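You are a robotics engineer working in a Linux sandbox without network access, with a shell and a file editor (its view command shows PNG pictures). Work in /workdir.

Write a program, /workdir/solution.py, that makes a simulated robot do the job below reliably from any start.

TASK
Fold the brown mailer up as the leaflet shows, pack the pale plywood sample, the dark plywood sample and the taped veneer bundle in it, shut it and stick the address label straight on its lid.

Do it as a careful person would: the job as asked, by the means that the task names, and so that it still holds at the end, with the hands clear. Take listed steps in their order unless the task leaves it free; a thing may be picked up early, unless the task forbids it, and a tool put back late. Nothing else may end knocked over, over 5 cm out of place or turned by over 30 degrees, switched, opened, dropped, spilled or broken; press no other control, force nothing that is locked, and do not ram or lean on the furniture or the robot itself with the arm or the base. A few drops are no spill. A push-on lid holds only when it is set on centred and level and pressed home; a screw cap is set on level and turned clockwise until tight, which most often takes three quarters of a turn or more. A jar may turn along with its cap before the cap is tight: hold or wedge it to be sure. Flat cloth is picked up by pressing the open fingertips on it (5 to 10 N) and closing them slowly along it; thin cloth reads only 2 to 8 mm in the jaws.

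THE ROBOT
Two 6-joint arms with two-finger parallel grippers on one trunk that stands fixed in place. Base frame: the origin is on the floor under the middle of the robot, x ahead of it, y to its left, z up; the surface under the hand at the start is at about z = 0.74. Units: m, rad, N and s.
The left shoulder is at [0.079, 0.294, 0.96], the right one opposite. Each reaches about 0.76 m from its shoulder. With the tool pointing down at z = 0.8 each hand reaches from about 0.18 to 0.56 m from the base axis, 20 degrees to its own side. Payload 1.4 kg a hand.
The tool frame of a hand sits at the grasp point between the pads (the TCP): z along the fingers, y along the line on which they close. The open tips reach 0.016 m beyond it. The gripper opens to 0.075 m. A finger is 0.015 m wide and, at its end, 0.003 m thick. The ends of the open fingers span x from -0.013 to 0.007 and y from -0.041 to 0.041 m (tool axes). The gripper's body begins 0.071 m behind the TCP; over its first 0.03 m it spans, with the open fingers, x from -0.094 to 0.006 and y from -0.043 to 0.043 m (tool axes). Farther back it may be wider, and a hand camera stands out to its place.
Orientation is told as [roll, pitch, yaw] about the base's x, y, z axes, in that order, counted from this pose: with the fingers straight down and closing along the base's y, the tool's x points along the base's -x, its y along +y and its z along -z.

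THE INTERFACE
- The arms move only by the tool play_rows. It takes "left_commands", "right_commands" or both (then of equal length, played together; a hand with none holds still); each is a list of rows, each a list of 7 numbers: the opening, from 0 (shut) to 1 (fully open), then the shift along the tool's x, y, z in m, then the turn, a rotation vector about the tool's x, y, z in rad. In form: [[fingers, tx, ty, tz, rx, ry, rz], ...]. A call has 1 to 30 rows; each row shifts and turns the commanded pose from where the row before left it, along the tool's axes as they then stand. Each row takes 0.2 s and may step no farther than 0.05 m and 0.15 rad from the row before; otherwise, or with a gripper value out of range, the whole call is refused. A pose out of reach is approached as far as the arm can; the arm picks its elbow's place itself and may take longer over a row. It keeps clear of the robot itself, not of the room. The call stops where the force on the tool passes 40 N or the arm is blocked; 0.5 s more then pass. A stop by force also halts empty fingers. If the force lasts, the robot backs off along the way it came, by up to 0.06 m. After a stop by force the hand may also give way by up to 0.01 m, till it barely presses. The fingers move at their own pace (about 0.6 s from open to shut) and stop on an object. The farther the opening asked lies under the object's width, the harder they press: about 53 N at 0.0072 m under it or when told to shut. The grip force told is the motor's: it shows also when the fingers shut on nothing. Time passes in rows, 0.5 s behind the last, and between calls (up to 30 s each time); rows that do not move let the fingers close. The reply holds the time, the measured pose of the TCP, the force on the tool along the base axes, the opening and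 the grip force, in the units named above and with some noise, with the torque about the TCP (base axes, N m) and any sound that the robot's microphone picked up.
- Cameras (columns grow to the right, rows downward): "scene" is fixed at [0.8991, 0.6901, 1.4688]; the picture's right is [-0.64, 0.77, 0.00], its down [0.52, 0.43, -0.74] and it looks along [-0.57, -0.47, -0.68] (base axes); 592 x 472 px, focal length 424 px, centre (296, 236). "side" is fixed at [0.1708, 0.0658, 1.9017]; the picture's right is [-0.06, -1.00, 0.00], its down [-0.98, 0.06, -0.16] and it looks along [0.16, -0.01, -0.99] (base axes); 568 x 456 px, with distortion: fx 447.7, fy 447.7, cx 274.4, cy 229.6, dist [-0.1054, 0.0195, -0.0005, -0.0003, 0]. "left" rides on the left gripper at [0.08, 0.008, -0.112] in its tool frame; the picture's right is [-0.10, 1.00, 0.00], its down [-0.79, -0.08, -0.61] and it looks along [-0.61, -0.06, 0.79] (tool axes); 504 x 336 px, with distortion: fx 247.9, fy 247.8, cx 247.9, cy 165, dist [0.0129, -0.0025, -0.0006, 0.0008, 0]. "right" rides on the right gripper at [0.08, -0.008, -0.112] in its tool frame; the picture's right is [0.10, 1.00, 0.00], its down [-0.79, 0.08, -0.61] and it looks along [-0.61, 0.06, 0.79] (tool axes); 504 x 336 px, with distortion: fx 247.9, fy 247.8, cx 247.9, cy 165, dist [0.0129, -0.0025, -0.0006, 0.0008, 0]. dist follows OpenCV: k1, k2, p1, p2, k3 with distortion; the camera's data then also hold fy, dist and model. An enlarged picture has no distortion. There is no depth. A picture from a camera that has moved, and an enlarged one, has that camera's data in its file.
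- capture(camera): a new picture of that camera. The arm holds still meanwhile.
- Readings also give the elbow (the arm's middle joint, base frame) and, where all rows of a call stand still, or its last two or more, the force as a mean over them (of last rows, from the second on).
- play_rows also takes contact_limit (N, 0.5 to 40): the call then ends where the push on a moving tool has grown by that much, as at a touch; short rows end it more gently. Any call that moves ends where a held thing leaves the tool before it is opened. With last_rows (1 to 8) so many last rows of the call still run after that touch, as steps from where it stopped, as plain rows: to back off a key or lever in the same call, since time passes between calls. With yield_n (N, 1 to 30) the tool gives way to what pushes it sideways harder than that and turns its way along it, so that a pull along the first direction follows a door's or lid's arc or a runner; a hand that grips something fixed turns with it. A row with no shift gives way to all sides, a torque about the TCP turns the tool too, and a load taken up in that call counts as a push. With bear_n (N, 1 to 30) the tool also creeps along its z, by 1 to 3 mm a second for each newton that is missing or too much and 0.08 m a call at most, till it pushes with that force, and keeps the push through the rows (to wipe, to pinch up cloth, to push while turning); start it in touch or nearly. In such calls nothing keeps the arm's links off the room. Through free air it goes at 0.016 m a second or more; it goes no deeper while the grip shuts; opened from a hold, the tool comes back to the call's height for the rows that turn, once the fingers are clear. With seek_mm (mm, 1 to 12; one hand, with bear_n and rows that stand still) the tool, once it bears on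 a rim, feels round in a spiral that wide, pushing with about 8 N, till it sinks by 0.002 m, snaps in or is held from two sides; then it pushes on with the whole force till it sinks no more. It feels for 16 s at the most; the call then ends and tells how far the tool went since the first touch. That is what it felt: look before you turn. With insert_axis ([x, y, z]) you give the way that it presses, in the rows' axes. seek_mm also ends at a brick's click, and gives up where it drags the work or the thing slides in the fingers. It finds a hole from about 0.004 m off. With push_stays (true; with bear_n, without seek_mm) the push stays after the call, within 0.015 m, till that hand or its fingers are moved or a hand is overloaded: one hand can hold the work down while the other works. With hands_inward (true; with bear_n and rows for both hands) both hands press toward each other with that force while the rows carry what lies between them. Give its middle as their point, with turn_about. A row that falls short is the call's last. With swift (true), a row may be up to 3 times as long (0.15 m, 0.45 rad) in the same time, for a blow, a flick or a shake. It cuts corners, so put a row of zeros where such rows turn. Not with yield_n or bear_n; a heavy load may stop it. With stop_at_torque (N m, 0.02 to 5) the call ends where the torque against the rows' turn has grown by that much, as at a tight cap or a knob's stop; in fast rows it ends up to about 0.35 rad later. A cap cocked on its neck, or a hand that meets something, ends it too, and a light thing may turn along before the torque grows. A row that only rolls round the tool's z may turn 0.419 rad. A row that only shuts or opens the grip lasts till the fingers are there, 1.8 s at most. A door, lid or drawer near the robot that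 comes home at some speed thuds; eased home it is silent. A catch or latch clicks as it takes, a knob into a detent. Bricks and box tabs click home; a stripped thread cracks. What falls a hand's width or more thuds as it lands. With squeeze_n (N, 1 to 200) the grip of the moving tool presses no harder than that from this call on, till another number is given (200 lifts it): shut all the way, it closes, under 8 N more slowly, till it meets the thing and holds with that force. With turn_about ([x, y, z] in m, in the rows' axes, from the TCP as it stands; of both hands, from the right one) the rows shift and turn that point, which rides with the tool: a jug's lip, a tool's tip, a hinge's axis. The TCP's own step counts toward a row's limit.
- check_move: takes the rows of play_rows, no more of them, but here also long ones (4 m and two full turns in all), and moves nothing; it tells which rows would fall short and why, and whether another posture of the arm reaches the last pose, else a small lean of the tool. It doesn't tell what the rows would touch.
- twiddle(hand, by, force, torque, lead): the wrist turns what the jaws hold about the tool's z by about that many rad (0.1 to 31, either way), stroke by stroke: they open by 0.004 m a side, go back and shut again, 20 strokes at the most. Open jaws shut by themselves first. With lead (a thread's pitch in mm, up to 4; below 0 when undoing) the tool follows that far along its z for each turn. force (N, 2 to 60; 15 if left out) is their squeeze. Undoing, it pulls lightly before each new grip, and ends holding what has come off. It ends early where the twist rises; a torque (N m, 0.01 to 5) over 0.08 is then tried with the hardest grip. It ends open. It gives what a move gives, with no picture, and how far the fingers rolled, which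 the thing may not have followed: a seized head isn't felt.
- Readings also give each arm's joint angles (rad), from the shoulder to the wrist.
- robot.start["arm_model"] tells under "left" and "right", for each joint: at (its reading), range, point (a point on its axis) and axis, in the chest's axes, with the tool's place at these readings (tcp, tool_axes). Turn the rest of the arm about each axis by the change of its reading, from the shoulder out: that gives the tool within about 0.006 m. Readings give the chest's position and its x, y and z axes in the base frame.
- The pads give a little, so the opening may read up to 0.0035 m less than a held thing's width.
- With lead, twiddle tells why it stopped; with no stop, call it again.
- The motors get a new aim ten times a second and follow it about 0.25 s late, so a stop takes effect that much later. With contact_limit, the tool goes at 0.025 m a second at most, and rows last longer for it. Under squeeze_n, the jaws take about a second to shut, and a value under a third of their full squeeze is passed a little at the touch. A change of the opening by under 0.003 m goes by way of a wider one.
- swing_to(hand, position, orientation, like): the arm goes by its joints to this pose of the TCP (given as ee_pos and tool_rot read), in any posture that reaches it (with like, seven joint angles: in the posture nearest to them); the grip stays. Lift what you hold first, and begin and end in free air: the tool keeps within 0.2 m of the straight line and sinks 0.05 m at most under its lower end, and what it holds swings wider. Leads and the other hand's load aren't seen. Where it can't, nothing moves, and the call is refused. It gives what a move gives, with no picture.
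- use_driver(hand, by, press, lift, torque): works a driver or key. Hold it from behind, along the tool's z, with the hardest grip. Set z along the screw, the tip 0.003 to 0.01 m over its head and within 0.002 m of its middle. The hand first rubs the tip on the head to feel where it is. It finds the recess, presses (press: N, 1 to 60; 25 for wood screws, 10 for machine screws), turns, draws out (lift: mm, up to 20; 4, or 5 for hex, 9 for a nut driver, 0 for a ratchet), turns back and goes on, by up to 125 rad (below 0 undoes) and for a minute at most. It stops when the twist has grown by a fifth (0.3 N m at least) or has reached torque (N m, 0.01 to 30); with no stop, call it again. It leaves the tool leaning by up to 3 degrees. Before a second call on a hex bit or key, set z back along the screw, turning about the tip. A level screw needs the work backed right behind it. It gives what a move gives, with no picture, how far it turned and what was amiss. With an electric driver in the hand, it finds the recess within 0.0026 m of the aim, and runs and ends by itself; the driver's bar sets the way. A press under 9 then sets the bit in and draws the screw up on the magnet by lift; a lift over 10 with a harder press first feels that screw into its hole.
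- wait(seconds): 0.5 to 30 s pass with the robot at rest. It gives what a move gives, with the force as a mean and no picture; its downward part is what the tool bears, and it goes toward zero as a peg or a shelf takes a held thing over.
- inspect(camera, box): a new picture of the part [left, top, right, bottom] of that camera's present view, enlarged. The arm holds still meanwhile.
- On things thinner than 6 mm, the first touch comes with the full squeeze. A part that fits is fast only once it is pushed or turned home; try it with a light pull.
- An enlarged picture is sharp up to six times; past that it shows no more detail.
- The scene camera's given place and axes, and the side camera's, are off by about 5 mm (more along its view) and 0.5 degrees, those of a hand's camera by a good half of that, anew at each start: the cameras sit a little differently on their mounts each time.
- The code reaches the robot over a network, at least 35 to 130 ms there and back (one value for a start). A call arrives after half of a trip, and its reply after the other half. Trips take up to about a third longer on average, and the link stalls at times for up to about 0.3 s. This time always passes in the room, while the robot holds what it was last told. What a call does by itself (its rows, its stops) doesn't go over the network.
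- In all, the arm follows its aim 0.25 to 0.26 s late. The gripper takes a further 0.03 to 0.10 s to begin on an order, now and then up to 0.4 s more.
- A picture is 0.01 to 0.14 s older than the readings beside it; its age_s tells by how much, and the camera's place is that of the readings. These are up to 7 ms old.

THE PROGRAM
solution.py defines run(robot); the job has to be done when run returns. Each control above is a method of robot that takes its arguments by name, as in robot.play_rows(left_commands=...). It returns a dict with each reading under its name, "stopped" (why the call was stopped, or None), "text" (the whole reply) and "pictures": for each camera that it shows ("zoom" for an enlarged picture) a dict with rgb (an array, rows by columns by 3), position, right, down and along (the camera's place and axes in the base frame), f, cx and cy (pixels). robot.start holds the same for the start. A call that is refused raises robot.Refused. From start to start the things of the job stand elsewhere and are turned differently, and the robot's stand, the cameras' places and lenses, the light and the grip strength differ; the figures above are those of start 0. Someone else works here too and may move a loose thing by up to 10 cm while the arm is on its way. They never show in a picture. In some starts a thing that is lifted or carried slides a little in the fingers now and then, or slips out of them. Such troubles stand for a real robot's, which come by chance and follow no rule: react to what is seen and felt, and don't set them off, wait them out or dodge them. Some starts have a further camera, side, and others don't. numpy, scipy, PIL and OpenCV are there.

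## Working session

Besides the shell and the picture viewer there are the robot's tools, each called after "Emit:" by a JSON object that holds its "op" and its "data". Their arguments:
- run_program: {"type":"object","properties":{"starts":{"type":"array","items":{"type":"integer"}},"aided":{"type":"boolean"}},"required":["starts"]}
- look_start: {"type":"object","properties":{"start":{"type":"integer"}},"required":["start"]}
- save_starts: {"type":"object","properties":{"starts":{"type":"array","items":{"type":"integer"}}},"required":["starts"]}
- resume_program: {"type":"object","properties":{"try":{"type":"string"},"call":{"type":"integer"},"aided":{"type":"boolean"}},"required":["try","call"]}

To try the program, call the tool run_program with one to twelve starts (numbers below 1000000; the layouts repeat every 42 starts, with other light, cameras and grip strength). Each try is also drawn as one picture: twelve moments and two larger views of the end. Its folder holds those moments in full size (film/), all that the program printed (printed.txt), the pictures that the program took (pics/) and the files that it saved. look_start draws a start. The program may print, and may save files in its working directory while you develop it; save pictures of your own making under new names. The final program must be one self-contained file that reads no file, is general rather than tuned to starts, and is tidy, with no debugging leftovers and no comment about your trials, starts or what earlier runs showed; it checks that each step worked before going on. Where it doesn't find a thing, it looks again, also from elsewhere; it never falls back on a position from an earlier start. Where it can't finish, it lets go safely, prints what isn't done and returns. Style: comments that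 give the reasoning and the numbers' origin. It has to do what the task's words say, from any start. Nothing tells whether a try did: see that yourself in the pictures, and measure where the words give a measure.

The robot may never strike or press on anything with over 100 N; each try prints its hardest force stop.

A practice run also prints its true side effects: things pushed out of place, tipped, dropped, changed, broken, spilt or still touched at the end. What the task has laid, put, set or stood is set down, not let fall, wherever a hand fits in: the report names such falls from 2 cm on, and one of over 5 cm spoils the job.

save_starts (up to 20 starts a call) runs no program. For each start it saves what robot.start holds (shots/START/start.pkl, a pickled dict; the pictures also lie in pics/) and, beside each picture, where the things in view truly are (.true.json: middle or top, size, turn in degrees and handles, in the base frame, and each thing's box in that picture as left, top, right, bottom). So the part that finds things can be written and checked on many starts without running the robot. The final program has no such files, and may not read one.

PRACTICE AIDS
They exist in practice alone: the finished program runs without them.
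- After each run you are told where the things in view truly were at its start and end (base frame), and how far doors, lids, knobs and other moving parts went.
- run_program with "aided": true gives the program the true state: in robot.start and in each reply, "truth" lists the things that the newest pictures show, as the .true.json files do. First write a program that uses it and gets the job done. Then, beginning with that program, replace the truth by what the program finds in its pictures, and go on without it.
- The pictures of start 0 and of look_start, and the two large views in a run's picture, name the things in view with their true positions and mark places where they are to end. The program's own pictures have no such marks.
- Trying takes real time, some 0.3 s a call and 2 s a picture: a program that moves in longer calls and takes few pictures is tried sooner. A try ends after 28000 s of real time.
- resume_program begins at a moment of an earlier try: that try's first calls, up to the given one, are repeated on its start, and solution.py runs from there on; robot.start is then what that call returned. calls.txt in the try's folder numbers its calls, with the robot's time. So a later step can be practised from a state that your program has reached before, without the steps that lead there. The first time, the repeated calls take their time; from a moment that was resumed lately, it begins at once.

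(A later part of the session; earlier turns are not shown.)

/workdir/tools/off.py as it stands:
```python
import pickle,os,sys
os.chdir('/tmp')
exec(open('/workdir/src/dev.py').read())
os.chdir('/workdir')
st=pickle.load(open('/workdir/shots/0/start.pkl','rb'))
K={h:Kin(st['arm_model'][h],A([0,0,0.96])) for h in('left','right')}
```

```bash
cd /workdir; cat src/geo.py src/plan.py
```

```text
# ---- blank model (mm, box frame; origin on the table under the middle of the base) ----
def _mirror(half): return half+[(-x,y) for x,y in half[::-1]]
def _arc(cx,cy,r,a,b,n=4): return [(cx+r*np.cos(t),cy+r*np.sin(t)) for t in rad(np.linspace(a,b,n))]
PANELS={
 'base':(None,None,None,_mirror([(103.3,-61.5),(103.3,61.5)])),
 'fw':('base',(0,-61.5),(0,-1),_mirror([(0,-114.6),(7.8,-117.8),(11,-125.6),(101.2,-125.6),(101.2,-61.5)])[:-1]),
 'bw':('base',(0,61.5),(0,1),_mirror([(101.2,61.5),(101.2,124.3)])),
 'l':('bw',(0,124.3),(0,1),_mirror([(93.4,124.3),(93.4,244.2)])),
 'tf':('l',(0,244.2),(0,1),_mirror([(88.2,244.2)]+_arc(65.2,280.2,23,0,90))),
}
for _n,_s in (('r',1),('l',-1)):
    _m=lambda P,t=1:[(_s*x,t*y) for x,y in P]
    _ear=[(100,66),(154.6,66),(158.6,70),(158.6,107.6),(133.4,121.2),(100,123.6)]
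    PANELS[_n+'fe']=('fw',(_s*100,0),(_s,0),_m(_ear,-1))
    PANELS[_n+'be']=('bw',(_s*100,0),(_s,0),_m(_ear))
    PANELS[_n+'ow']=('base',(_s*103.3,0),(_s,0),_m([(103.3,-63.2),(166.3,-63.2),(166.3,63.2),(103.3,63.2)]))
    PANELS[_n+'wt']=(_n+'ow',(_s*166.3,0),(_s,0),_m([(166.3,-59),(173.1,-59),(173.1,59),(166.3,59)]))
    PANELS[_n+'iw']=(_n+'wt',(_s*173.1,0),(_s,0),_m([(173.1,-58.8),(235.8,-56.2),(235.8,56.2),(173.1,58.8)]))
    PANELS[_n+'lw']=('l',(_s*92,0),(_s,0),_m([(92,238.8),(147,220),(147,178.8),(132.6,155.6),(120.6,140.8),(110.6,133.6),(100.6,129.6),(92,128.4)]))
def fold(ang):
    """rotation and shift that take each flat panel's points to where they are at these crease angles"""
    return _fold(tuple(ang.items()))
@lru_cache(4096)
def _fold(angles):
    T={}; ang=dict(angles)
    for n,(par,at,out,_) in PANELS.items():
        if par is None: R=rot(-X,ang.get('tilt',0)); h=A([0,61.5,1.5]); T[n]=R,h-R@h; continue
        h=A([at[0],at[1],1.5]); R=rot([out[1],-out[0],0],ang.get(n,0)); Rp,tp=T[par]
        T[n]=(Rp@R,Rp@(h-R@h)+tp)
    return T
def on(ang,n,x,y,z=1.5): R,t=fold(ang)[n]; return R@A([x,y,z])+t
# ---- room for the hands ----
def half_planes(poly):
    hull=cv2.convexHull(A(poly,np.float32))[:,0]; d=np.roll(hull,-1,0)-hull; n=d[:,::-1]*[1,-1]/norm(d,axis=1)[:,None]
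    return n.astype(np.float32),(n*hull).sum(1).astype(np.float32)
SIDES={n:half_planes(p[3]) for n,p in PANELS.items()}
# a finger as balls: x, z, radius (half its thickness there)
FINGER=A([(x,z,r) for z,r,xs in((6,2,(5,-9)),(-4,2.7,(4,-7,-16)),(-14,3.7,(3,-10,-22)),(-27,6.3,(1,-14,-28)),(-41,9.5,(-2,-20,-36)),(-55,11.5,(-5,-28,-52,-76))) for x in xs])
BODY=A([(x,y,-76,14) for x in(-80,-56,-32,-8) for y in(-31,0,31)]+[(-44,0,z,32) for z in(-108,-140,-172)]+[(82,0,-114,22),(50,0,-121,12),(20,0,-125,12)],float)
FOREARM=np.linspace(0,1,6)[:,None]; MOTOR=A([[45],[68]])
RADIUS=np.r_[FINGER[:,2],FINGER[:,2],BODY[:,3],[34]*len(MOTOR),[38]*len(FOREARM)].astype(np.float32)
BEHIND=TIP[2]-np.r_[FINGER[:,1],FINGER[:,1],BODY[:,2],[-180]*len(MOTOR),[-250]*len(FOREARM)]
WANT=np.clip(.11*BEHIND,1,20).astype(np.float32)
BULK=BEHIND>50
def balls(h,q,opening):
    p,R,O,W=fk(h,q); f=np.vstack([np.c_[FINGER[:,0],s*(opening/2+FINGER[:,2]),FINGER[:,1]] for s in(1,-1)]+[BODY[:,:3]])
    return np.concatenate([p[...,None,:]+f@np.swapaxes(R,-1,-2),O[...,4:5,:]-h*MOTOR*W[...,4:5,:],O[...,2:3,:]+FOREARM*(O[...,3:4,:]-O[...,2:3,:])],-2).astype(np.float32)
class Block:
    def __init__(s,centre,yaw,half): s.c=A(centre,np.float32); s.R=rot(Z,yaw).astype(np.float32); s.half=A(half,np.float32)
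    def away(s,P): return norm(np.maximum(np.abs((P-s.c)@s.R)-s.half,0),axis=-1)
ROBOT=[Block([0,0,885],0,[180,420,60])]
def room(b,B,ang,touch=(),detail=False,metric=False):
    """the least clearance of each set of balls B, as a share of what is wanted; the finger ends may touch the panels in touch"""
    gaps={'table':B[...,2]-TABLE,'robot':np.where(BEHIND<200,ROBOT[0].away(B),999),**{n:k.away(B) for n,k in b.blocks.items()}}; P=B.reshape(-1,3).T
    for n,(R,t) in fold(ang).items():
        side,reach=SIDES[n]; W=b.M@R@np.c_[np.r_[side.T,[0*reach]],Z]; d=W.T.astype(np.float32)@P-((b.c+b.M@t)@W+[*reach,1.5]).astype(np.float32)[:,None]
        gaps[n]=(np.sqrt(np.maximum(d[:-1].max(0),0)**2+d[-1]**2)-1.5).reshape(B.shape[:-1])
    for n in gaps.keys()&touch: gaps[n][...,BEHIND<touch[n]]=999
    if metric: return np.minimum.reduce(list(gaps.values())).min(-1)
    if detail: return {n:(round(float(((g-RADIUS)/WANT).min()),1),int(BEHIND[((g-RADIUS)/WANT).argmin()])) for n,g in gaps.items() if ((g-RADIUS)/WANT).min()<1}
    return ((np.minimum.reduce(list(gaps.values()))-RADIUS)/WANT).min(-1)
def apart(B,C):
    """the gap between each arm B[k] and the other arm C"""
    if not B.size: return np.zeros(B.shape[:-2])
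    B=B[...,BULK,:]; C=C[BULK]; d=(B*B).sum(-1)[...,None]+(C*C).sum(-1)-2*B@C.T
    return (np.sqrt(np.maximum(d,0))-RADIUS[BULK,None]-RADIUS[BULK]).min((-1,-2))
def cramp(share): return np.where(share<.3,np.inf,4*np.maximum(1.3-share,0)**2)
def crowd(gap): return np.where(gap<25,np.inf,(np.maximum(70-gap,0)/25)**2)
def rate(b,h,p,R,opening,ang,touch=(),pt=TIP):
    """joint angles, balls and cost of poses with the tool point pt at p; the cost is infinite where the arm can't be"""
    R=b.M@R; q,m=ik(h,b.c+p@b.M.T-R@pt-b.arm[h].cal[25:28],R); qr=q-b.arm[h].cal[:6]; m=deg(np.minimum(np.minimum(qr-LIM[:,0],LIM[:,1]-qr).min(-1),m+.05))
    ok=m>4; B=np.zeros((len(q),len(RADIUS),3),np.float32); cost=np.full(len(q),np.inf)
    if ok.any(): B[ok]=balls(h,q[ok],opening)+b.arm[h].cal[25:28].astype(np.float32); cost[ok]=cramp(room(b,B[ok],ang,touch))+(np.maximum(18-m[ok],0)/10)**2
    return q,B,cost
POSES=A([aim(t,az,r) for t in range(0,85,12) for az in np.arange(0,360,360/max(1,round(30*np.sin(rad(t))))) for r in range(0,360,15)])
class Stage:
    """a place of the finger tips, the creases' angles at that moment, and how much of the fingers may touch which panels"""
    fresh=False
    def __init__(s,p,ang,touch=(),opening=0,like=None): s.p=A(p,float); s.ang=ang; s.touch=touch; s.opening=opening; s.like=like
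    def place(s,R): return s.p+0*R[:,0],s.like(R) if s.like else np.zeros(len(R))
END=A([(x,y*r,z,r) for x,z,r in [(5,13.5,1.4),(-2,13.5,1.4),*FINGER[:14]] for y in(1,-1)],np.float32)
class Contact(Stage):
    """the shut fingers lie against the outer face of panel n at its point x, y, or gap short of it, with their tip or else their flank"""
    def __init__(s,n,x,y,ang,gap=0,also=(),most=13):
        s.R,t=fold(ang)[n]; s.at=A([x,y,0]); s.n=s.R[:,2]; s.gap=gap; s.most=most
        Stage.__init__(s,s.R@s.at+t,ang,{k:60 for k in(n,*also)})
    def off(s,R):
        L=(s.at+(END[:,:3]-TIP)@np.swapaxes(s.R.T@R,1,2)).astype(np.float32).reshape(-1,3); r=np.tile(END[:,3],len(R))
        over=np.any([(SIDES[k][0]@L[:,:2].T-SIDES[k][1][:,None]).max(0)<r for k in s.touch],0)
        return np.where(over,L[:,2]+r,0).reshape(len(R),-1).max(1,initial=0)
    def place(s,R): off=s.off(R); return s.p-(off+s.gap)[:,None]*s.n,np.where(off<s.most,(np.maximum(off-4,0)/(.3*s.most))**2,np.inf)
class Posed(Stage):
    """a stage of a few fixed ways of doing a step; goals has one goal for each way"""
    def __init__(s,goals,ang,touch=(),like=0): s.goals=goals; s.p=goals[0].p; s.ang=ang; s.touch=touch; s.opening=goals[0].g; s.like=like
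def choices(b,h,stages):
    """for each stage the goals that this hand can take, their balls and cost, and the cost of coming from each goal of the stage before"""
    out=[]; before=None
    for s in stages:
        if isinstance(s,Posed): R=A([g.R for g in s.goals]); p=A([g.p+g.R@(TIP-g.pt) for g in s.goals]); like=s.like+np.zeros(len(R))
        else: R=POSES[ik(h,b.c+b.M@s.p-b.M@POSES@TIP,b.M@POSES)[1]>0]; p,like=s.place(R) if len(R) else(R[:,0],A([]))
        k=np.flatnonzero(like<np.inf); q,B,c=rate(b,h,p[k],R[k],s.opening,s.ang,s.touch); c+=like[k]; keep=np.argsort(c)[:min(400,(c<np.inf).sum())]
        if not len(keep): return None
        k,q=k[keep],q[keep]; goals=[s.goals[i] if isinstance(s,Posed) else G(p[i],R[i],s.opening) for i in k]; step=None
        if s.fresh and before: step=np.zeros((len(before[0]),len(k)))
        elif before:
            turn=deg(np.arccos(np.clip((before[1].reshape(-1,9)@R[k].reshape(-1,9).T-1)/2,-1,1)))
            step=np.where(before[0][:,None]==k,0,np.inf) if isinstance(s,Posed) else np.where(turn<33,turn/30+(turn/25)**2,np.inf)
            swing=np.abs(before[2][:,None]-q[:,3:]).max(-1); step+=np.where(swing<1.2,(np.maximum(swing-.4,0)/.25)**2,np.inf)
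        out.append((goals,B[keep],c[keep],step)); before=k,R[k],q[:,3:]
    return out
def chain(options,other=None,held=99):
    """the cheapest way through the stages (Viterbi): its cost and the goal at each"""
    total=None; back=[]
    for i,(_,B,c,step) in enumerate(options):
        if step is not None: t=total[:,None]+step; back.append(t.argmin(0)); c=c+t.min(0)
        if other is not None and i<held: ok=c<np.inf; c=c.copy(); c[ok]+=crowd(apart(B[ok],other))
        total=c
    way=[total.argmin()]
    for j in back[::-1]: way.append(j[way[-1]])
    return total.min(),[o[0][i] for o,i in zip(options,way[::-1])]
SPOTS=A([(x,y,4.5) for x in(-66,-44,-22,0,22,44,66) for y in(-44,-22,0,22,33,44)])
LEAN=A([aim(t,az,r) for t in(0,14,26,36,46,52) for az in range(0,360,15) for r in(0,180) if t or not r]); LEANS={o:LEAN for o in(40,56,72)}
def holders(b,h,stages,near,most=40):
    """ways for a hand to press on the base through these stages, the better and unlike ones first"""
    found=[]; angs=list({str(s.ang):s.ang for s in stages}.values()); angs.sort(key=lambda a:-sum(a.values())); angs.append({n:a+20*(n[1:] in('fe','be') and a>45) for n,a in angs[0].items()}); tips=A([b.c+b.M@s.p for s in stages],np.float32)
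    for o,R in LEANS.items():
        p=np.repeat(SPOTS,len(R),0); R=np.tile(R,(len(SPOTS),1,1)); q,B,c=rate(b,h,p,R,o,angs[0],{'base':20}); worst=np.zeros(len(c))
        c+=near(p,o)+(1+R[:,2,2])*8; ok=np.flatnonzero(c<np.inf)
        c[ok]+=(np.maximum(110-(norm(B[ok][:,BULK,None]-tips,axis=-1).min(-1)-RADIUS[BULK]).min(-1),0)/25)**2; ok=ok[np.argsort(c[ok])[:500]]
        for ang in angs: worst[ok]=np.maximum(worst[ok],cramp(room(b,B[ok],ang,{'base':20})))
        found+=[(c[i]+2*worst[i],G(p[i],R[i],o),B[i]) for i in ok if worst[i]<np.inf]
    out=[]
    for f in sorted(found,key=lambda f:f[0]):
        if all(np.abs(f[2]-e[2])[BEHIND<200].max()>45 for e in out): out.append(f)
        if len(out)==most: break
    return out
class Handle:
    """a grip from above on the front wall or a back ear, by which that wall is set to the angles up"""
    def __init__(s,n,up,x,y,beta,cam): s.n,s.up,s.x,s.y,s.beta,s.cam=n,up,x,y,beta,cam; s.wall='fw' if n=='fw' else 'bw'
    def __repr__(s): return f'{s.n}/{s.x},{s.y}/{s.beta}/{s.cam}'
    def goal(s,ang,o=0,back=0,F=(0,0,0)):
        k=-1 if s.n=='fw' else 1; R,t=fold(ang)[s.n]; Q=rot(R[:,2],np.sign(s.x)*s.beta)@frame(-k*R[:,1],s.cam*R[:,0])
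        g=G(R@[s.x,k*s.y,1.5]+t-back*Q[:,2],Q,o,F); g.handle=s; return g
    def states(s,ang):
        """the creases' angles on the way up"""
        steps=int(abs(s.up[s.wall]-ang[s.wall])/18)+1
        return [bent(ang,**{k:ang[k]+(a-ang[k])*i/steps for k,a in s.up.items()}) for i in range(steps+1)]
    def eased(s,ang):
        """the angles through which the wall is let back to where it will rest"""
        top=bent(ang,**s.up)
        if s.n=='fw': return [bent(top,fw=min(top['fw'],max(ang['fw'],87)))]*3
        return [bent(top,bw=a) for a in np.linspace(top['bw'],max(ang['bw'],sprung(top['bw'])),3)]
    def path(s,ang,o=3):
        """pairs of goal and angles: above the grip, at it, up with the wall, and away again"""
        A0,*rest=s.states(ang)
        return [(s.goal(A0,28,d),A0) for d in(55,0)]+[(s.goal(e,o),e) for e in rest]+[(s.goal(e,28,55),e) for e in s.eased(ang)[::2]]
def handle_stages(ang,n,up):
    if n=='fw': spots=[(x,98,abs(x)/40-.8) for x in(-62,-32,32,62)]; betas=range(-50,51,10); upright=0
    else: s=1 if n[0]=='r' else -1; spots=[(s*132,98,0),(s*142,96,.2),(s*143,83,.5)]; upright=(ang['bw']+up['bw'])/2-90; betas=range(-130,31,8)
    ways,like=zip(*[(Handle(n,up,x,y,beta,cam),k+((beta-upright)/40)**2) for x,y,k in spots for beta in betas for cam in(1,-1) if abs(beta-upright)<60]); paths=[w.path(ang) for w in ways]
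    return [Posed([p[i][0] for p in paths],e,{n:60},A(like)/len(paths[0])) for i,(_,e) in enumerate(paths[0])]
def handles(b,h,stages,n,up,most=30):
    """ways for a hand to hold the mailer from above by its front wall or a back ear, through these stages"""
    own=handle_stages(b.ang,n,up); rated=[rate(b,h,A([g.p for g in s.goals]),A([g.R for g in s.goals]),s.opening,s.ang,s.touch) for s in own]
    B=rated[-3][1]; c=rated[-3][2].copy(); worst=np.max([r[2] for r in rated],0); ok=np.flatnonzero(worst<np.inf)
    if not len(ok): return []
    for ang in {str(s.ang):s.ang for s in stages}.values(): c[ok]=np.maximum(c[ok],cramp(room(b,B[ok],bent(ang,**up),{n:60})))
    c+=worst+own[0].like*len(own)
    return [(c[i],own[-3].goals[i],B[i]) for i in np.argsort(c)[:most] if c[i]<np.inf]
def by_front(angle): return 'fw',{'fw':angle,'tilt':0}
def by_ear(n,angle=90): return n,{'bw':angle,n:88}
def team(b,stages,near,best=(np.inf,),held=99):
    """which hand works and in what poses, and how the other holds the base down"""
    for h in NAME:
        options=choices(b,h,stages)
        if not options: continue
        alone=chain(options)[0]
        if alone>=best[0]: continue
        for c,g,B in holders(b,-h,stages[:held],near) if callable(near) else handles(b,-h,stages,*near):
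            if c+alone>=best[0]: break
            total,Rs=chain(options,B,held)
            if c+total<best[0]: best=c+total,h,g,stages,Rs
    return best
def travel(b,h,g,opening=None,load=0):
    """takes a hand to a goal in free air: straight by the joints if that is clear, else by way of one or two other postures"""
    a=b.arm[h]; R=b.M@g.R if isinstance(g,G) else None; o=a.g if opening is None else opening; rng=np.random.default_rng(0)
    q1=g if R is None else a.solve(b.c+b.M@g.p-R@g.pt,R,ik(h,b.c+b.M@g.p-R@g.pt,R)[0])[0]; other=b.balls(-h)
    def free(Q):
        B=balls(h,Q+a.cal[:6],max(o,a.g))+a.cal[25:28].astype(np.float32); share=np.minimum(room(b,B,b.ang),apart(B,other)/45)
        if load:
            p,R,_,_=fk(h,Q+a.cal[:6]); L=(p+R@TIP+a.cal[25:28]).astype(np.float32)[...,None,:]+0*B; share=np.minimum(share,(room(b,L,b.ang,metric=True)-load)/10)
        return share
    ends=free(A([a.q,q1])); u=np.linspace(0,1,17)[1:-1,None,None]
    def clear(q0,q1,s0,s1):
        far=want*2.5*np.abs(q1-q0).max(-1); need=np.minimum(np.minimum(s0-.1+u[...,0]*far,s1-.1+(1-u[...,0])*far),want)
        return (free(q0+u*(q1-q0))>=need).all(0)
    d=lambda p,q:norm(p-q,axis=-1); way=None
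    for want in(1.6,1.1,.7):
        if clear(a.q[None],q1[None],*ends)[0]: way=[q1]; break
        V=np.clip(a.q+rng.random((500,1))*(q1-a.q)+rng.normal(0,1,(500,6))*rng.uniform(.1,.7,(500,1))-[0,.2,.2,0,0,0],LIM[:,0]+.1,LIM[:,1]-.1)
        V=V[free(V)>want][:160]; first=clear(a.q,V,ends[0],2); last=clear(V,q1,2,ends[1])
        pairs=sorted((d(a.q,V[i])+d(V[i],V[j])+d(V[j],q1)+.3*(i!=j),i,j) for i in np.flatnonzero(first) for j in np.flatnonzero(last))
        way=next(([V[i],V[j],q1] for _,i,j in pairs[:150] if i==j or clear(V[i][None],V[j][None],2,2)[0]),None)
        if way: break
    else: raise Short(f'no way {NAME[h]} {ends} {first.sum()} {last.sum()}')
    b.joints({h:way},o)
```

```bash
cd /workdir; cat src/ops.py | head -200
```

```text
STIFF={'fw':.45,'bw':.5,'l':.45,'tf':.43,'fe':.145,'be':.145,'ow':.3,'wt':.3,'iw':.3,'lw':.27}
def stiffness(n): return STIFF.get(n) or STIFF[n[1:]]
def moment(n,th,rest): return 1000*stiffness(n)*rad(max(0,min(th-rest,.36*th+10)))
def sprung(th): return max(0,min(.6*th,.75*(th-18)))
def bent(ang,**k): return dict(ang,**k)
class Hinge:
    """the crease of panel n, abreast of its point x, y"""
    def __init__(s,ang,n,x,y):
        parent,at,out,_=PANELS[n]; R,t=fold(ang)[parent]; s.r=(A([x,y])-at)@out; s.name=n; s.x,s.y=x,y
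        s.c=R@[*(A([x,y])-s.r*A(out)),1.5]+t; s.e=R@[*out,0]; s.n=R[:,2]
    def out(s,th): return s.e*np.cos(rad(th))+s.n*np.sin(rad(th))
    def at(s,th,r,off): return s.c+r*s.out(th)-(off+1.5)*s.out(th+90)
    def polar(s,p,off):
        a,b=(p-s.c)@s.e,(p-s.c)@s.n; r=np.hypot(a,b); return (deg(np.arctan2(b,a)+np.arcsin(min(1,(off+1.5)/r)))+90)%360-90,r
def between(x,xs,Rs):
    u=np.interp(x,xs,range(len(xs))); i=min(int(u),len(xs)-2); return Rs[i]@expm((u-i)*logm(Rs[i].T@Rs[i+1]))
def grab(b,h,w,N=12):
    """takes hold of a handle, sets its wall upright and leans on it"""
    (above,_),(at,_),*way=w.path(b.ang,0)[:-2]; travel(b,h,above,28); b.go({h:at},v=14); b.grip(h,0,hold=3,squeeze_n=50); b.show('grab',[h]); b.held[h]=w,dict(b.ang)
    if w.n=='fw': return b.go({h:[at.but(g=0,F=-6*Z),way[-1][0].but(F=-N*Z)]},v=8,w=.06,tag='handle')
    for g,ang in way:
        th=ang['bw']; _,y,z=g.p-[0,61.5,1.5]; M=moment('bw',th,b.ang['bw'])+30*np.cos(rad(th))-80; down=np.clip(M/max(-y,1),4,11 if y<2 else 5)
        b.go({h:g.but(F=[0,-np.clip((M+down*y)/z,0,.35*down+1.5),-down])},v=6,w=.06,tag='erect')
    if N: b.go({h:g.but(F=-N*Z)},tag='handle',hold=1)
def hold(b,h,g,N=19):
    if hasattr(g,'handle'): return grab(b,h,g.handle)
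    travel(b,h,g.but(p=g.p-45*g.R[:,2]),g.g); b.go({h:g.by(0,0,10)}); b.go({h:g.by(0,0,0)},v=6); b.go({h:g.but(F=-N*Z)},tag='hold')
def unhold(b,h,far=45,fast=False):
    """a wall that nothing holds fast is eased back to where it rests, since it overshoots if it snaps back"""
    if h in b.held:
        w,before=b.held.pop(h); angs=w.eased(before)[:1 if fast else 3]
        b.go({h:[w.goal(e,F=-3*Z) for e in angs]},v=7,w=.07,tag='ease'); b.go({h:w.goal(angs[-1],28)},rows=4,squeeze_n=200); return b.go({h:w.goal(angs[-1],28,55)},v=20)
    g=b.goal(h).but(F=0*Z); b.go({h:[g,g.but(p=g.p-far*g.R[:,2])]})
def park(b,*hands):
    for h in hands or sorted(NAME,key=lambda h:-b.at(h)[2]):
        if np.abs(b.arm[h].q-WATCH).max()>.001: travel(b,h,WATCH,75)
        if b.arm[h].astray or np.abs(b.arm[h].qm-b.arm[h].q).max()>.02: b.anchor(h)
def sweep(b,h,p,Rs,offs,rest,step,most):
    """carries the finger round the crease. The arm is soft, so it leans on with most of the crease's force, and adds what its lag shows to be missing"""
    H=p.H; aimed=None; th=p.ths[0]; extra=0; along=lambda a,v:np.interp(a,p.ths,v)
    for i in range(24):
        th,r=H.polar(b.at(h),along(th+step/2,offs))
        if th>p.ths[-1]-2: break
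        if aimed is not None:
            lag=aimed-th
            if extra>=most and lag>.8*asked: break
            extra=np.clip(extra+.02*most*(lag-1)*r/50,-.3*most,most)
        aimed=min(th+step,p.ths[-1]+2); asked=aimed-th; mid=(th+2*aimed)/3; want=along(aimed,p.radii)
        F=(.75*moment(H.name,aimed,rest)/want+extra)*(H.out(mid+90)-H.out(mid)*np.tan(rad(12*np.clip((r-want)/5+1,0,1.6))))
        b.go({h:G(H.at(aimed,r+np.clip(want-r,-5,3),along(aimed,offs))+along(aimed,p.shifts)*p.axis,between(aimed,p.ths,Rs),0,F)},v=8,tag=f'{H.name}{th:.0f}r{r:.0f}x{extra:.0f}')
    return th
class Push:
    """a fold by one finger tip: the way in, the sweep from first to goal with the tip at the panel's points spot(angle), and the way back out"""
    def __init__(s,b,n,spot,first,goal,enter,leave,also=(),along=lambda th:{}):
        s.H=Hinge(b.ang,n,*spot(first)); s.k=len(enter); s.ths=np.linspace(first,goal,int((goal-first)/24)+2); s.axis=np.cross(s.H.e,s.H.n)
        hinges=[Hinge(b.ang,n,*spot(th)) for th in s.ths]; s.radii=[e.r for e in hinges]; s.shifts=[(e.c-s.H.c)@s.axis for e in hinges]
        s.after=bent(b.ang,**{n:max(sprung(goal),b.ang[n]) if goal>100 else goal-6}); back=np.linspace(goal,s.after[n],4)[1:]
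        at=lambda th,gap,where:Contact(n,*where,bent(b.ang,**{n:th},**along(th)),gap,also,most=np.interp(th,[60,110],[30,13]) if also else 13)
        s.stages=enter+[at(th,0,spot(th)) for th in s.ths]+[at(th,gap,spot(goal)) for th,gap in zip(back,(1,2,10))]+leave(s.after)
def plan_push(b,pushes,near):
    best=(np.inf,)
    for p in pushes: best=team(b,p.stages,(lambda P,o:near(P,o,p)) if callable(near) else near,best)
    if len(best)==1: return best
    return *best,[p for p in pushes if p.stages is best[3]][0]
def pause(b,seconds):
    while seconds>0: b.last={**b.last,**b.r.wait(seconds=min(30,seconds))}; seconds-=30
    b.truth()
def push(b,pushes,near,step=11,most=7,dwell=0,lift=0):
    plan=(np.inf,)
    for ways in pushes:
        if len(plan)==1: plan=plan_push(b,ways,near)
    yield plan[0]
    cost,h,g,stages,goals,p=plan; n=p.H.name; rest=b.ang[n]; j=p.k+len(p.ths); log('plan',n,round(cost,1),NAME[h],p.H.x,'hold',getattr(g,'handle',g.p),g.R[:,2].round(1),g.g)
    travel(b,h,goals[0],0); hold(b,-h,g)
    if lift: e=g.handle.goal(bent(b.ang,fw=84)); b.go({-h:[e,e.by(0,0,lift)]},v=8,w=.07,tag='lift')
    for i,(s,e) in enumerate(zip(stages[1:p.k+1],goals[1:]),1):
        if lift and i==p.k: b.go({-h:[g.handle.goal(bent(b.ang,fw=87)),g.but(g=0,F=-12*Z)]},v=6,w=.07,tag='lower')
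        if e.p[2]<9 and not isinstance(s,Contact): b.exact(h,e,1.5,v=15,tag='in')
        else: b.go({h:e.but(F=.6*s.n*moment(n,s.ang[n],rest)/norm(e.p-p.H.c)) if isinstance(s,Contact) else e},v=10 if isinstance(s,Contact) else 20,tag='in')
    sweep(b,h,p,[e.R for e in goals[p.k:j]],[s.off(e.R[None])[0] for s,e in zip(stages[p.k:j],goals[p.k:])],rest,step,most)
    pause(b,dwell); b.show('top'); F=b.goal(h).F
    b.go({h:[e.but(F=u*norm(F)*s.n) for e,s,u in zip(goals[j:j+3],stages[j:],(.35,.12,0))]},v=9,tag='out'); b.go({h:goals[j+3:]},v=25); unhold(b,-h)
def front_pushes(b,goal=140):
    r=b.ang['fw']; a=bent(b.ang,fw=max(r,14)); out=[]
    for x in(45,-45,22,-22,68,-68):
        enter=[Stage([x,-142,60],b.ang),Stage([x,-138,8],b.ang),Stage([x,-119,6.5+max(0,r-20)*.6],a,{'fw':12})] if r<40 else [Stage([x,-135,80],b.ang),Contact('fw',x,-108,b.ang,14)]
        out.append(Push(b,'fw',lambda th:(x,np.interp(th,[32,70,100,140],[-114,-108,-108,-114])),max(r+8,32) if r<40 else r,goal,enter,lambda e:[Stage([x,-105,100],e)]))
    return out
def flat_ear_pushes(b,n,goal=145):
    s=1 if n[0]=='r' else -1; r=b.ang[n]; out=[]
    for y in(88,):
        enter=[Stage([s*190,y,60],b.ang),Stage([s*176,y,11],b.ang),Stage([s*145,y,11],bent(b.ang,**{n:max(r,25)}),{n:30})]
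        out.append(Push(b,n,lambda th:(s*np.interp(th,[30,70],[143,145]),y),max(r+8,30),goal,enter,lambda e:[Stage([s*135,y,100],e)]))
    return out
def plan_erect(b,n):
    """the wrist can't follow the wall through a right angle, so it takes two or three strokes"""
    for stroke in(60,52,44):
        ang=bent(b.ang,fw=87,tilt=0); stages=[]; starts=[]
        while ang['bw']<47:
            top=min(90,ang['bw']+stroke); more=handle_stages(ang,*by_ear(n,top)); more[0].fresh=True; starts.append(len(stages)); stages+=more; ang=bent(ang,bw=sprung(top))
        plan=team(b,stages,by_front(87))
        if plan[0]<25: return *plan[:3],[plan[4][i] for i in starts]
    return np.inf,
def erect(b,n,dwell=14):
    """raises the back wall by its ear n while the other hand holds the front wall"""
    plan=plan_erect(b,n); yield plan[0]
    cost,h,g,strokes=plan; log('plan erect',round(cost,1),NAME[h],[e.handle for e in strokes],'hold',g.handle); travel(b,h,strokes[0],28); hold(b,-h,g); guess=bent(b.ang,fw=87,tilt=0)
    for e in strokes:
        b.ang=dict(guess); grab(b,h,e.handle,0); pause(b,dwell); b.show('top'); unhold(b,h); guess['bw']=sprung(e.handle.up['bw'])
    unhold(b,-h)
def ear_pushes(b,n,goal=150):
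    """the finger slides down the ear as it folds it, which draws the wall in; a level finger would push the wall back out"""
    s=1 if n[0]=='r' else -1; k=1 if n[1]=='b' else -1; r=b.ang[n]; out=[]
    for y in((80,) if k>0 else(88,98)):
        H=Hinge(b.ang,n,s*150,k*y); clear=lambda e:Stage(H.at(e[n],H.r+12,28)+45*Z,e)
        out.append(Push(b,n,lambda th:(s*150,k*np.interp(th,[70,goal],[y,75])),r,goal,[clear(b.ang),Contact(n,s*150,k*y,b.ang,16)],lambda e:[clear(e)]))
    return out
def near_hinge(P,o,p):
    d=P-p.H.c; lever=np.abs(d@p.axis)/o; return np.where(lever<1.65,7*lever**2,np.inf)+norm(d[:,:2],axis=1)/80+abs(o-60)/20
def ear_pose(way,t,o,y,F=0):
    s,k,cam,beta=way; out=k*Y; R0=frame(-Z*np.cos(rad(beta))-cam*X*np.sin(rad(beta)),cam*X)
    return G([s*122,k*y,2.7+5*np.sin(rad(beta))],rot(k*X,t)@R0,o,-F*Z,TIP-Y*np.sign(R0[:,1]@out)*(o/2+1.2))
def ear_stages(b,n,top):
    k=1 if n=='bw' else -1; rest=b.ang[n]; t0=max(-2.4,rest-20); ways=[(s,k,cam,beta) for s in(1,-1) for cam in(1,-1) for beta in(20,26,32,38)]; like=A([((w[3]-28)/12)**2+b.shun.get(w[:3],0) for w in ways])
    touch={e+p:45 for e in'rl' for p in(n[0]+'e','ow','lw')}; stages=[Posed([ear_pose(w,t0,70,58).by(0,0,45+rest*.6) for w in ways],b.ang,touch,like)]
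    return ways,stages+[Posed([ear_pose(w,t,o,y) for w in ways],bent(b.ang,**{n:max(rest,t+rest-max(t0,0))}),touch) for t,o,y in[(t0,70,58)]+[(t,55,63) for t in np.linspace(t0,top,5)[1:]]]
def plan_ear(b,n):
    best=(np.inf,)
    for top in(60,50,40):
        ways,stages=ear_stages(b,n,top); k=ways[0][1]; plan=team(b,stages,lambda P,o:norm((P-[0,k*30,0])[:,:2],axis=1)/60+abs(o-56)/20)
        if plan[0]+(60-top)/4<best[0]: best=plan[0]+(60-top)/4,plan[1],plan[2],ways[stages[0].goals.index(plan[4][0])],top
        if best[0]<(70-top)/4+2: break
    return best
def take_ear(b,h,way,rest,top):
    """pinches an ear up off the table, clamps it edge to edge and tilts it, and its wall with it, to top"""
    a=b.arm[h]; P=lambda *e:ear_pose(way,*e); up=rot(way[1]*X,rest)@Z
    for i,dip in enumerate((-4,-5.5,-2.4,-6.5,-3.4)):
        t=dip if rest<5 else rest-4
        b.go({h:P(t,69,58).by(*12*up)}); b.exact(h,P(t,69,57).by(0,0,4),v=5); b.go({h:P(t,69,57,6)},rows=2)
        b.go({h:P(t,60,58,8)},rows=2,squeeze_n=10); b.go({h:P(t,62,58,8).but(g=52)},tag='shut'); t+=7
        b.go({h:P(t,a.opening,121-a.opening,8).but(g=50)},w=.035,tag='tilt'); b.go({h:P(t,55,64.6,5).but(g=43)},rows=3,hold=1,squeeze_n=35,tag='clamp')
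        for goal in np.linspace(t,top,int((top-t)/15)+2)[1:]:
            if a.opening<49: break
            b.go({h:P(goal,55,64.6-goal/20,5).but(g=43).by(0,0,goal/40)},w=.05,tag='tilt'); t=goal
        log('EAR',i,a.opening)
        if a.opening>49: return
        drop_ear(b,h,way,t,20)
    b.shun[way[:3]]=b.shun.get(way[:3],0)+3; raise Short('ear slips')
def drop_ear(b,h,way,t,far=55):
    e=ear_pose(way,t,62,63).by(0,0,1.5); b.go({h:e},squeeze_n=200,tag='open'); b.go({h:e.but(p=e.p-20*e.R[:,2])},v=8,tag='off'); b.go({h:e.but(p=e.p-far*e.R[:,2])})
def raise_by_ear(b,n,dwell=20):
    plan=plan_ear(b,n); yield plan[0]
    cost,h,g,way,top=plan; log('plan ear',n,round(cost,1),NAME[h],way,top,'hold',g.p,g.R[:,2].round(1),g.g); rest=b.ang[n]
    travel(b,h,ear_pose(way,0,70,58).by(0,0,45+rest*.6),70); hold(b,-h,g); take_ear(b,h,way,rest,top); pause(b,dwell); t=.55*top-3
    b.go({h:ear_pose(way,t,55,63,2).but(g=43).by(0,0,1.5)},w=.07,tag='back'); drop_ear(b,h,way,t); unhold(b,-h)
def some(P): return P[np.linspace(0,len(P)-1,5).astype(int)]
def haul(b,P):
    """slides the flat blank along the poses P by one of its ears"""
    best=(np.inf,)
    for n in('bw','fw'):
        ways,stages=ear_stages(b,n,max(12,b.ang[n]+10)); last=stages[-1]
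        for h in NAME:
            cost=lambda b,s:rate(b,h,A([g.p+g.R@(TIP-g.pt) for g in s.goals]),A([g.R for g in s.goals]),s.opening,s.ang,s.touch)
            c=stages[0].like+np.max([cost(b,s)[2] for s in stages],0)
            if c.min()>=best[0]: continue
            qs,_,cs=zip(*[cost(moved(b,p),last) for p in some(P)])
            c=c+np.max([*cs,cost(moved(b,P[-1]),stages[0])[2]],0)+np.where(np.abs(np.diff(qs,axis=0)).max((0,2))>1.5,np.inf,0)
            if c.min()<best[0]: best=c.min(),h,ways[c.argmin()],b.ang[n]
    yield best[0]
    cost,h,way,rest=best; top=max(12,rest+10); log('plan haul',round(cost,1),NAME[h],way,P[0],P[-1]); travel(b,h,ear_pose(way,0,70,58).by(0,0,45+rest*.6),70); take_ear(b,h,way,rest,top)
    g=ear_pose(way,top-4,55,64).but(g=43).by(0,0,4); b.go({h:[b.into(g,p) for p in P]},v=15,w=.07,tag='haul',tries=0); b.set(*P[-1]); drop_ear(b,h,way,top-8)
def moved(b,pose): c=copy.copy(b); c.set(*pose); return c
RAISE=((15,4,4,45,55,1.2),(35,6,6,45,55,1.5),(60,7,6,45,55,1.7),(80,7,6,45,55,2),(90,8,7,45,55,2.5))
ROLL=((90,28,12,42,55,3),(90,52,13,38,48,3.5),(90,74,13,35,40,4),(90,90,15,33,32,5),(90,90,35,35,22,4.5),(90,90,55,39,12,4),(90,89,72,43,4,3.5),(90,78,93,45,0,3.5),(90,74,104,45,0,3))
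class Flap:
    """stages of a hand at side flap n. The inner finger pushes the inner wall at r from its crease, and the outer finger comes to back the outer wall"""
    def __init__(s,b,n,handle):
        s.n=n; s.s=1 if n=='r' else -1; s.ways=[(beta,cam,y) for beta in(0,10,20,30,40) for cam in(-1,1) for y in(0,-12,-22)]; s.stages=[]; s.now=bent(b.ang,**handle[1])
    def add(s,x,z,t,o,ang,F=(0,0)):
        goals=[]
        for beta,cam,y in s.ways:
            R=rot(Y,s.s*t)@rot(X,beta)@frame(-Z,cam*Y); goals.append(G([s.s*x,y,z],R,o,[s.s*F[0],0,F[1]],TIP-Y*np.sign(s.s*R[0,1])*o/2))
        s.stages.append(Posed(goals,ang,{s.n+k:70 for k in('ow','wt','iw','fe','be')},A([(beta/30)**2+abs(y+10)/24 for beta,_,y in s.ways])/10))
    def push(s,ow,wt,iw,r,t,f,gap=0):
        ang=bent(s.now,**{s.n+k:a for k,a in zip(('ow','wt','iw'),(ow,wt,iw))}); R,t0=fold(ang)[s.n+'iw']; x,_,z=(R@[s.s*(173.1+r),0,-1.5-gap]+t0)*[s.s,1,1]
        s.add(x,z,t,(ow>85)*np.clip((105-x)/np.cos(rad(t)),0,75),ang,f*(R[:,2]*[s.s,1,1])[::2])
def raise_flap(b,n,lift=34):
    """the mailer is lifted by its front wall, so that a finger gets under the flat flap"""
    handle=by_front(87); f=Flap(b,n,handle); x,_,z=on(f.now,n+'iw',f.s*235.8,0,0)*[f.s,1,1]; z=max(12,z-20)
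    for e in((x+30,z+45,50),(x+20,z+2,55),(x-14,z,55)): f.add(*e,0,f.now)
    for e in RAISE[:3]: f.push(*e)
    f.push(28,3,3,45,55,0); f.push(28,3,3,90,55,0,8); plan=team(b,f.stages,handle); yield plan[0]
    cost,h,g,_,goals=plan; log('plan raise',n,round(cost,1),NAME[h],'hold',g.handle)
    travel(b,h,goals[0],0); hold(b,-h,g); g=g.but(g=0); b.go({-h:[g,g.by(0,0,lift)]},v=8,tag='lift')
    b.go({h:goals[1]},v=15); b.go({h:goals[2]},v=6,tag='under'); b.go({-h:[g,g.but(F=-13*Z)],h:goals[3]},v=6,tag='lower')
    b.go({h:goals[4:6]},v=10,tag='raise'); b.go({h:goals[6:]},v=15,tag='out'); unhold(b,-h)
REROLL=((90,72,56,45,18,4),(90,78,72,45,8,4))+ROLL[-2:]
def roll_stages(b,n,handle,dr=-12):
    f=Flap(b,n,handle); ow,wt,iw=(b.ang[n+k] for k in('ow','wt','iw'))
    if wt<25:
```

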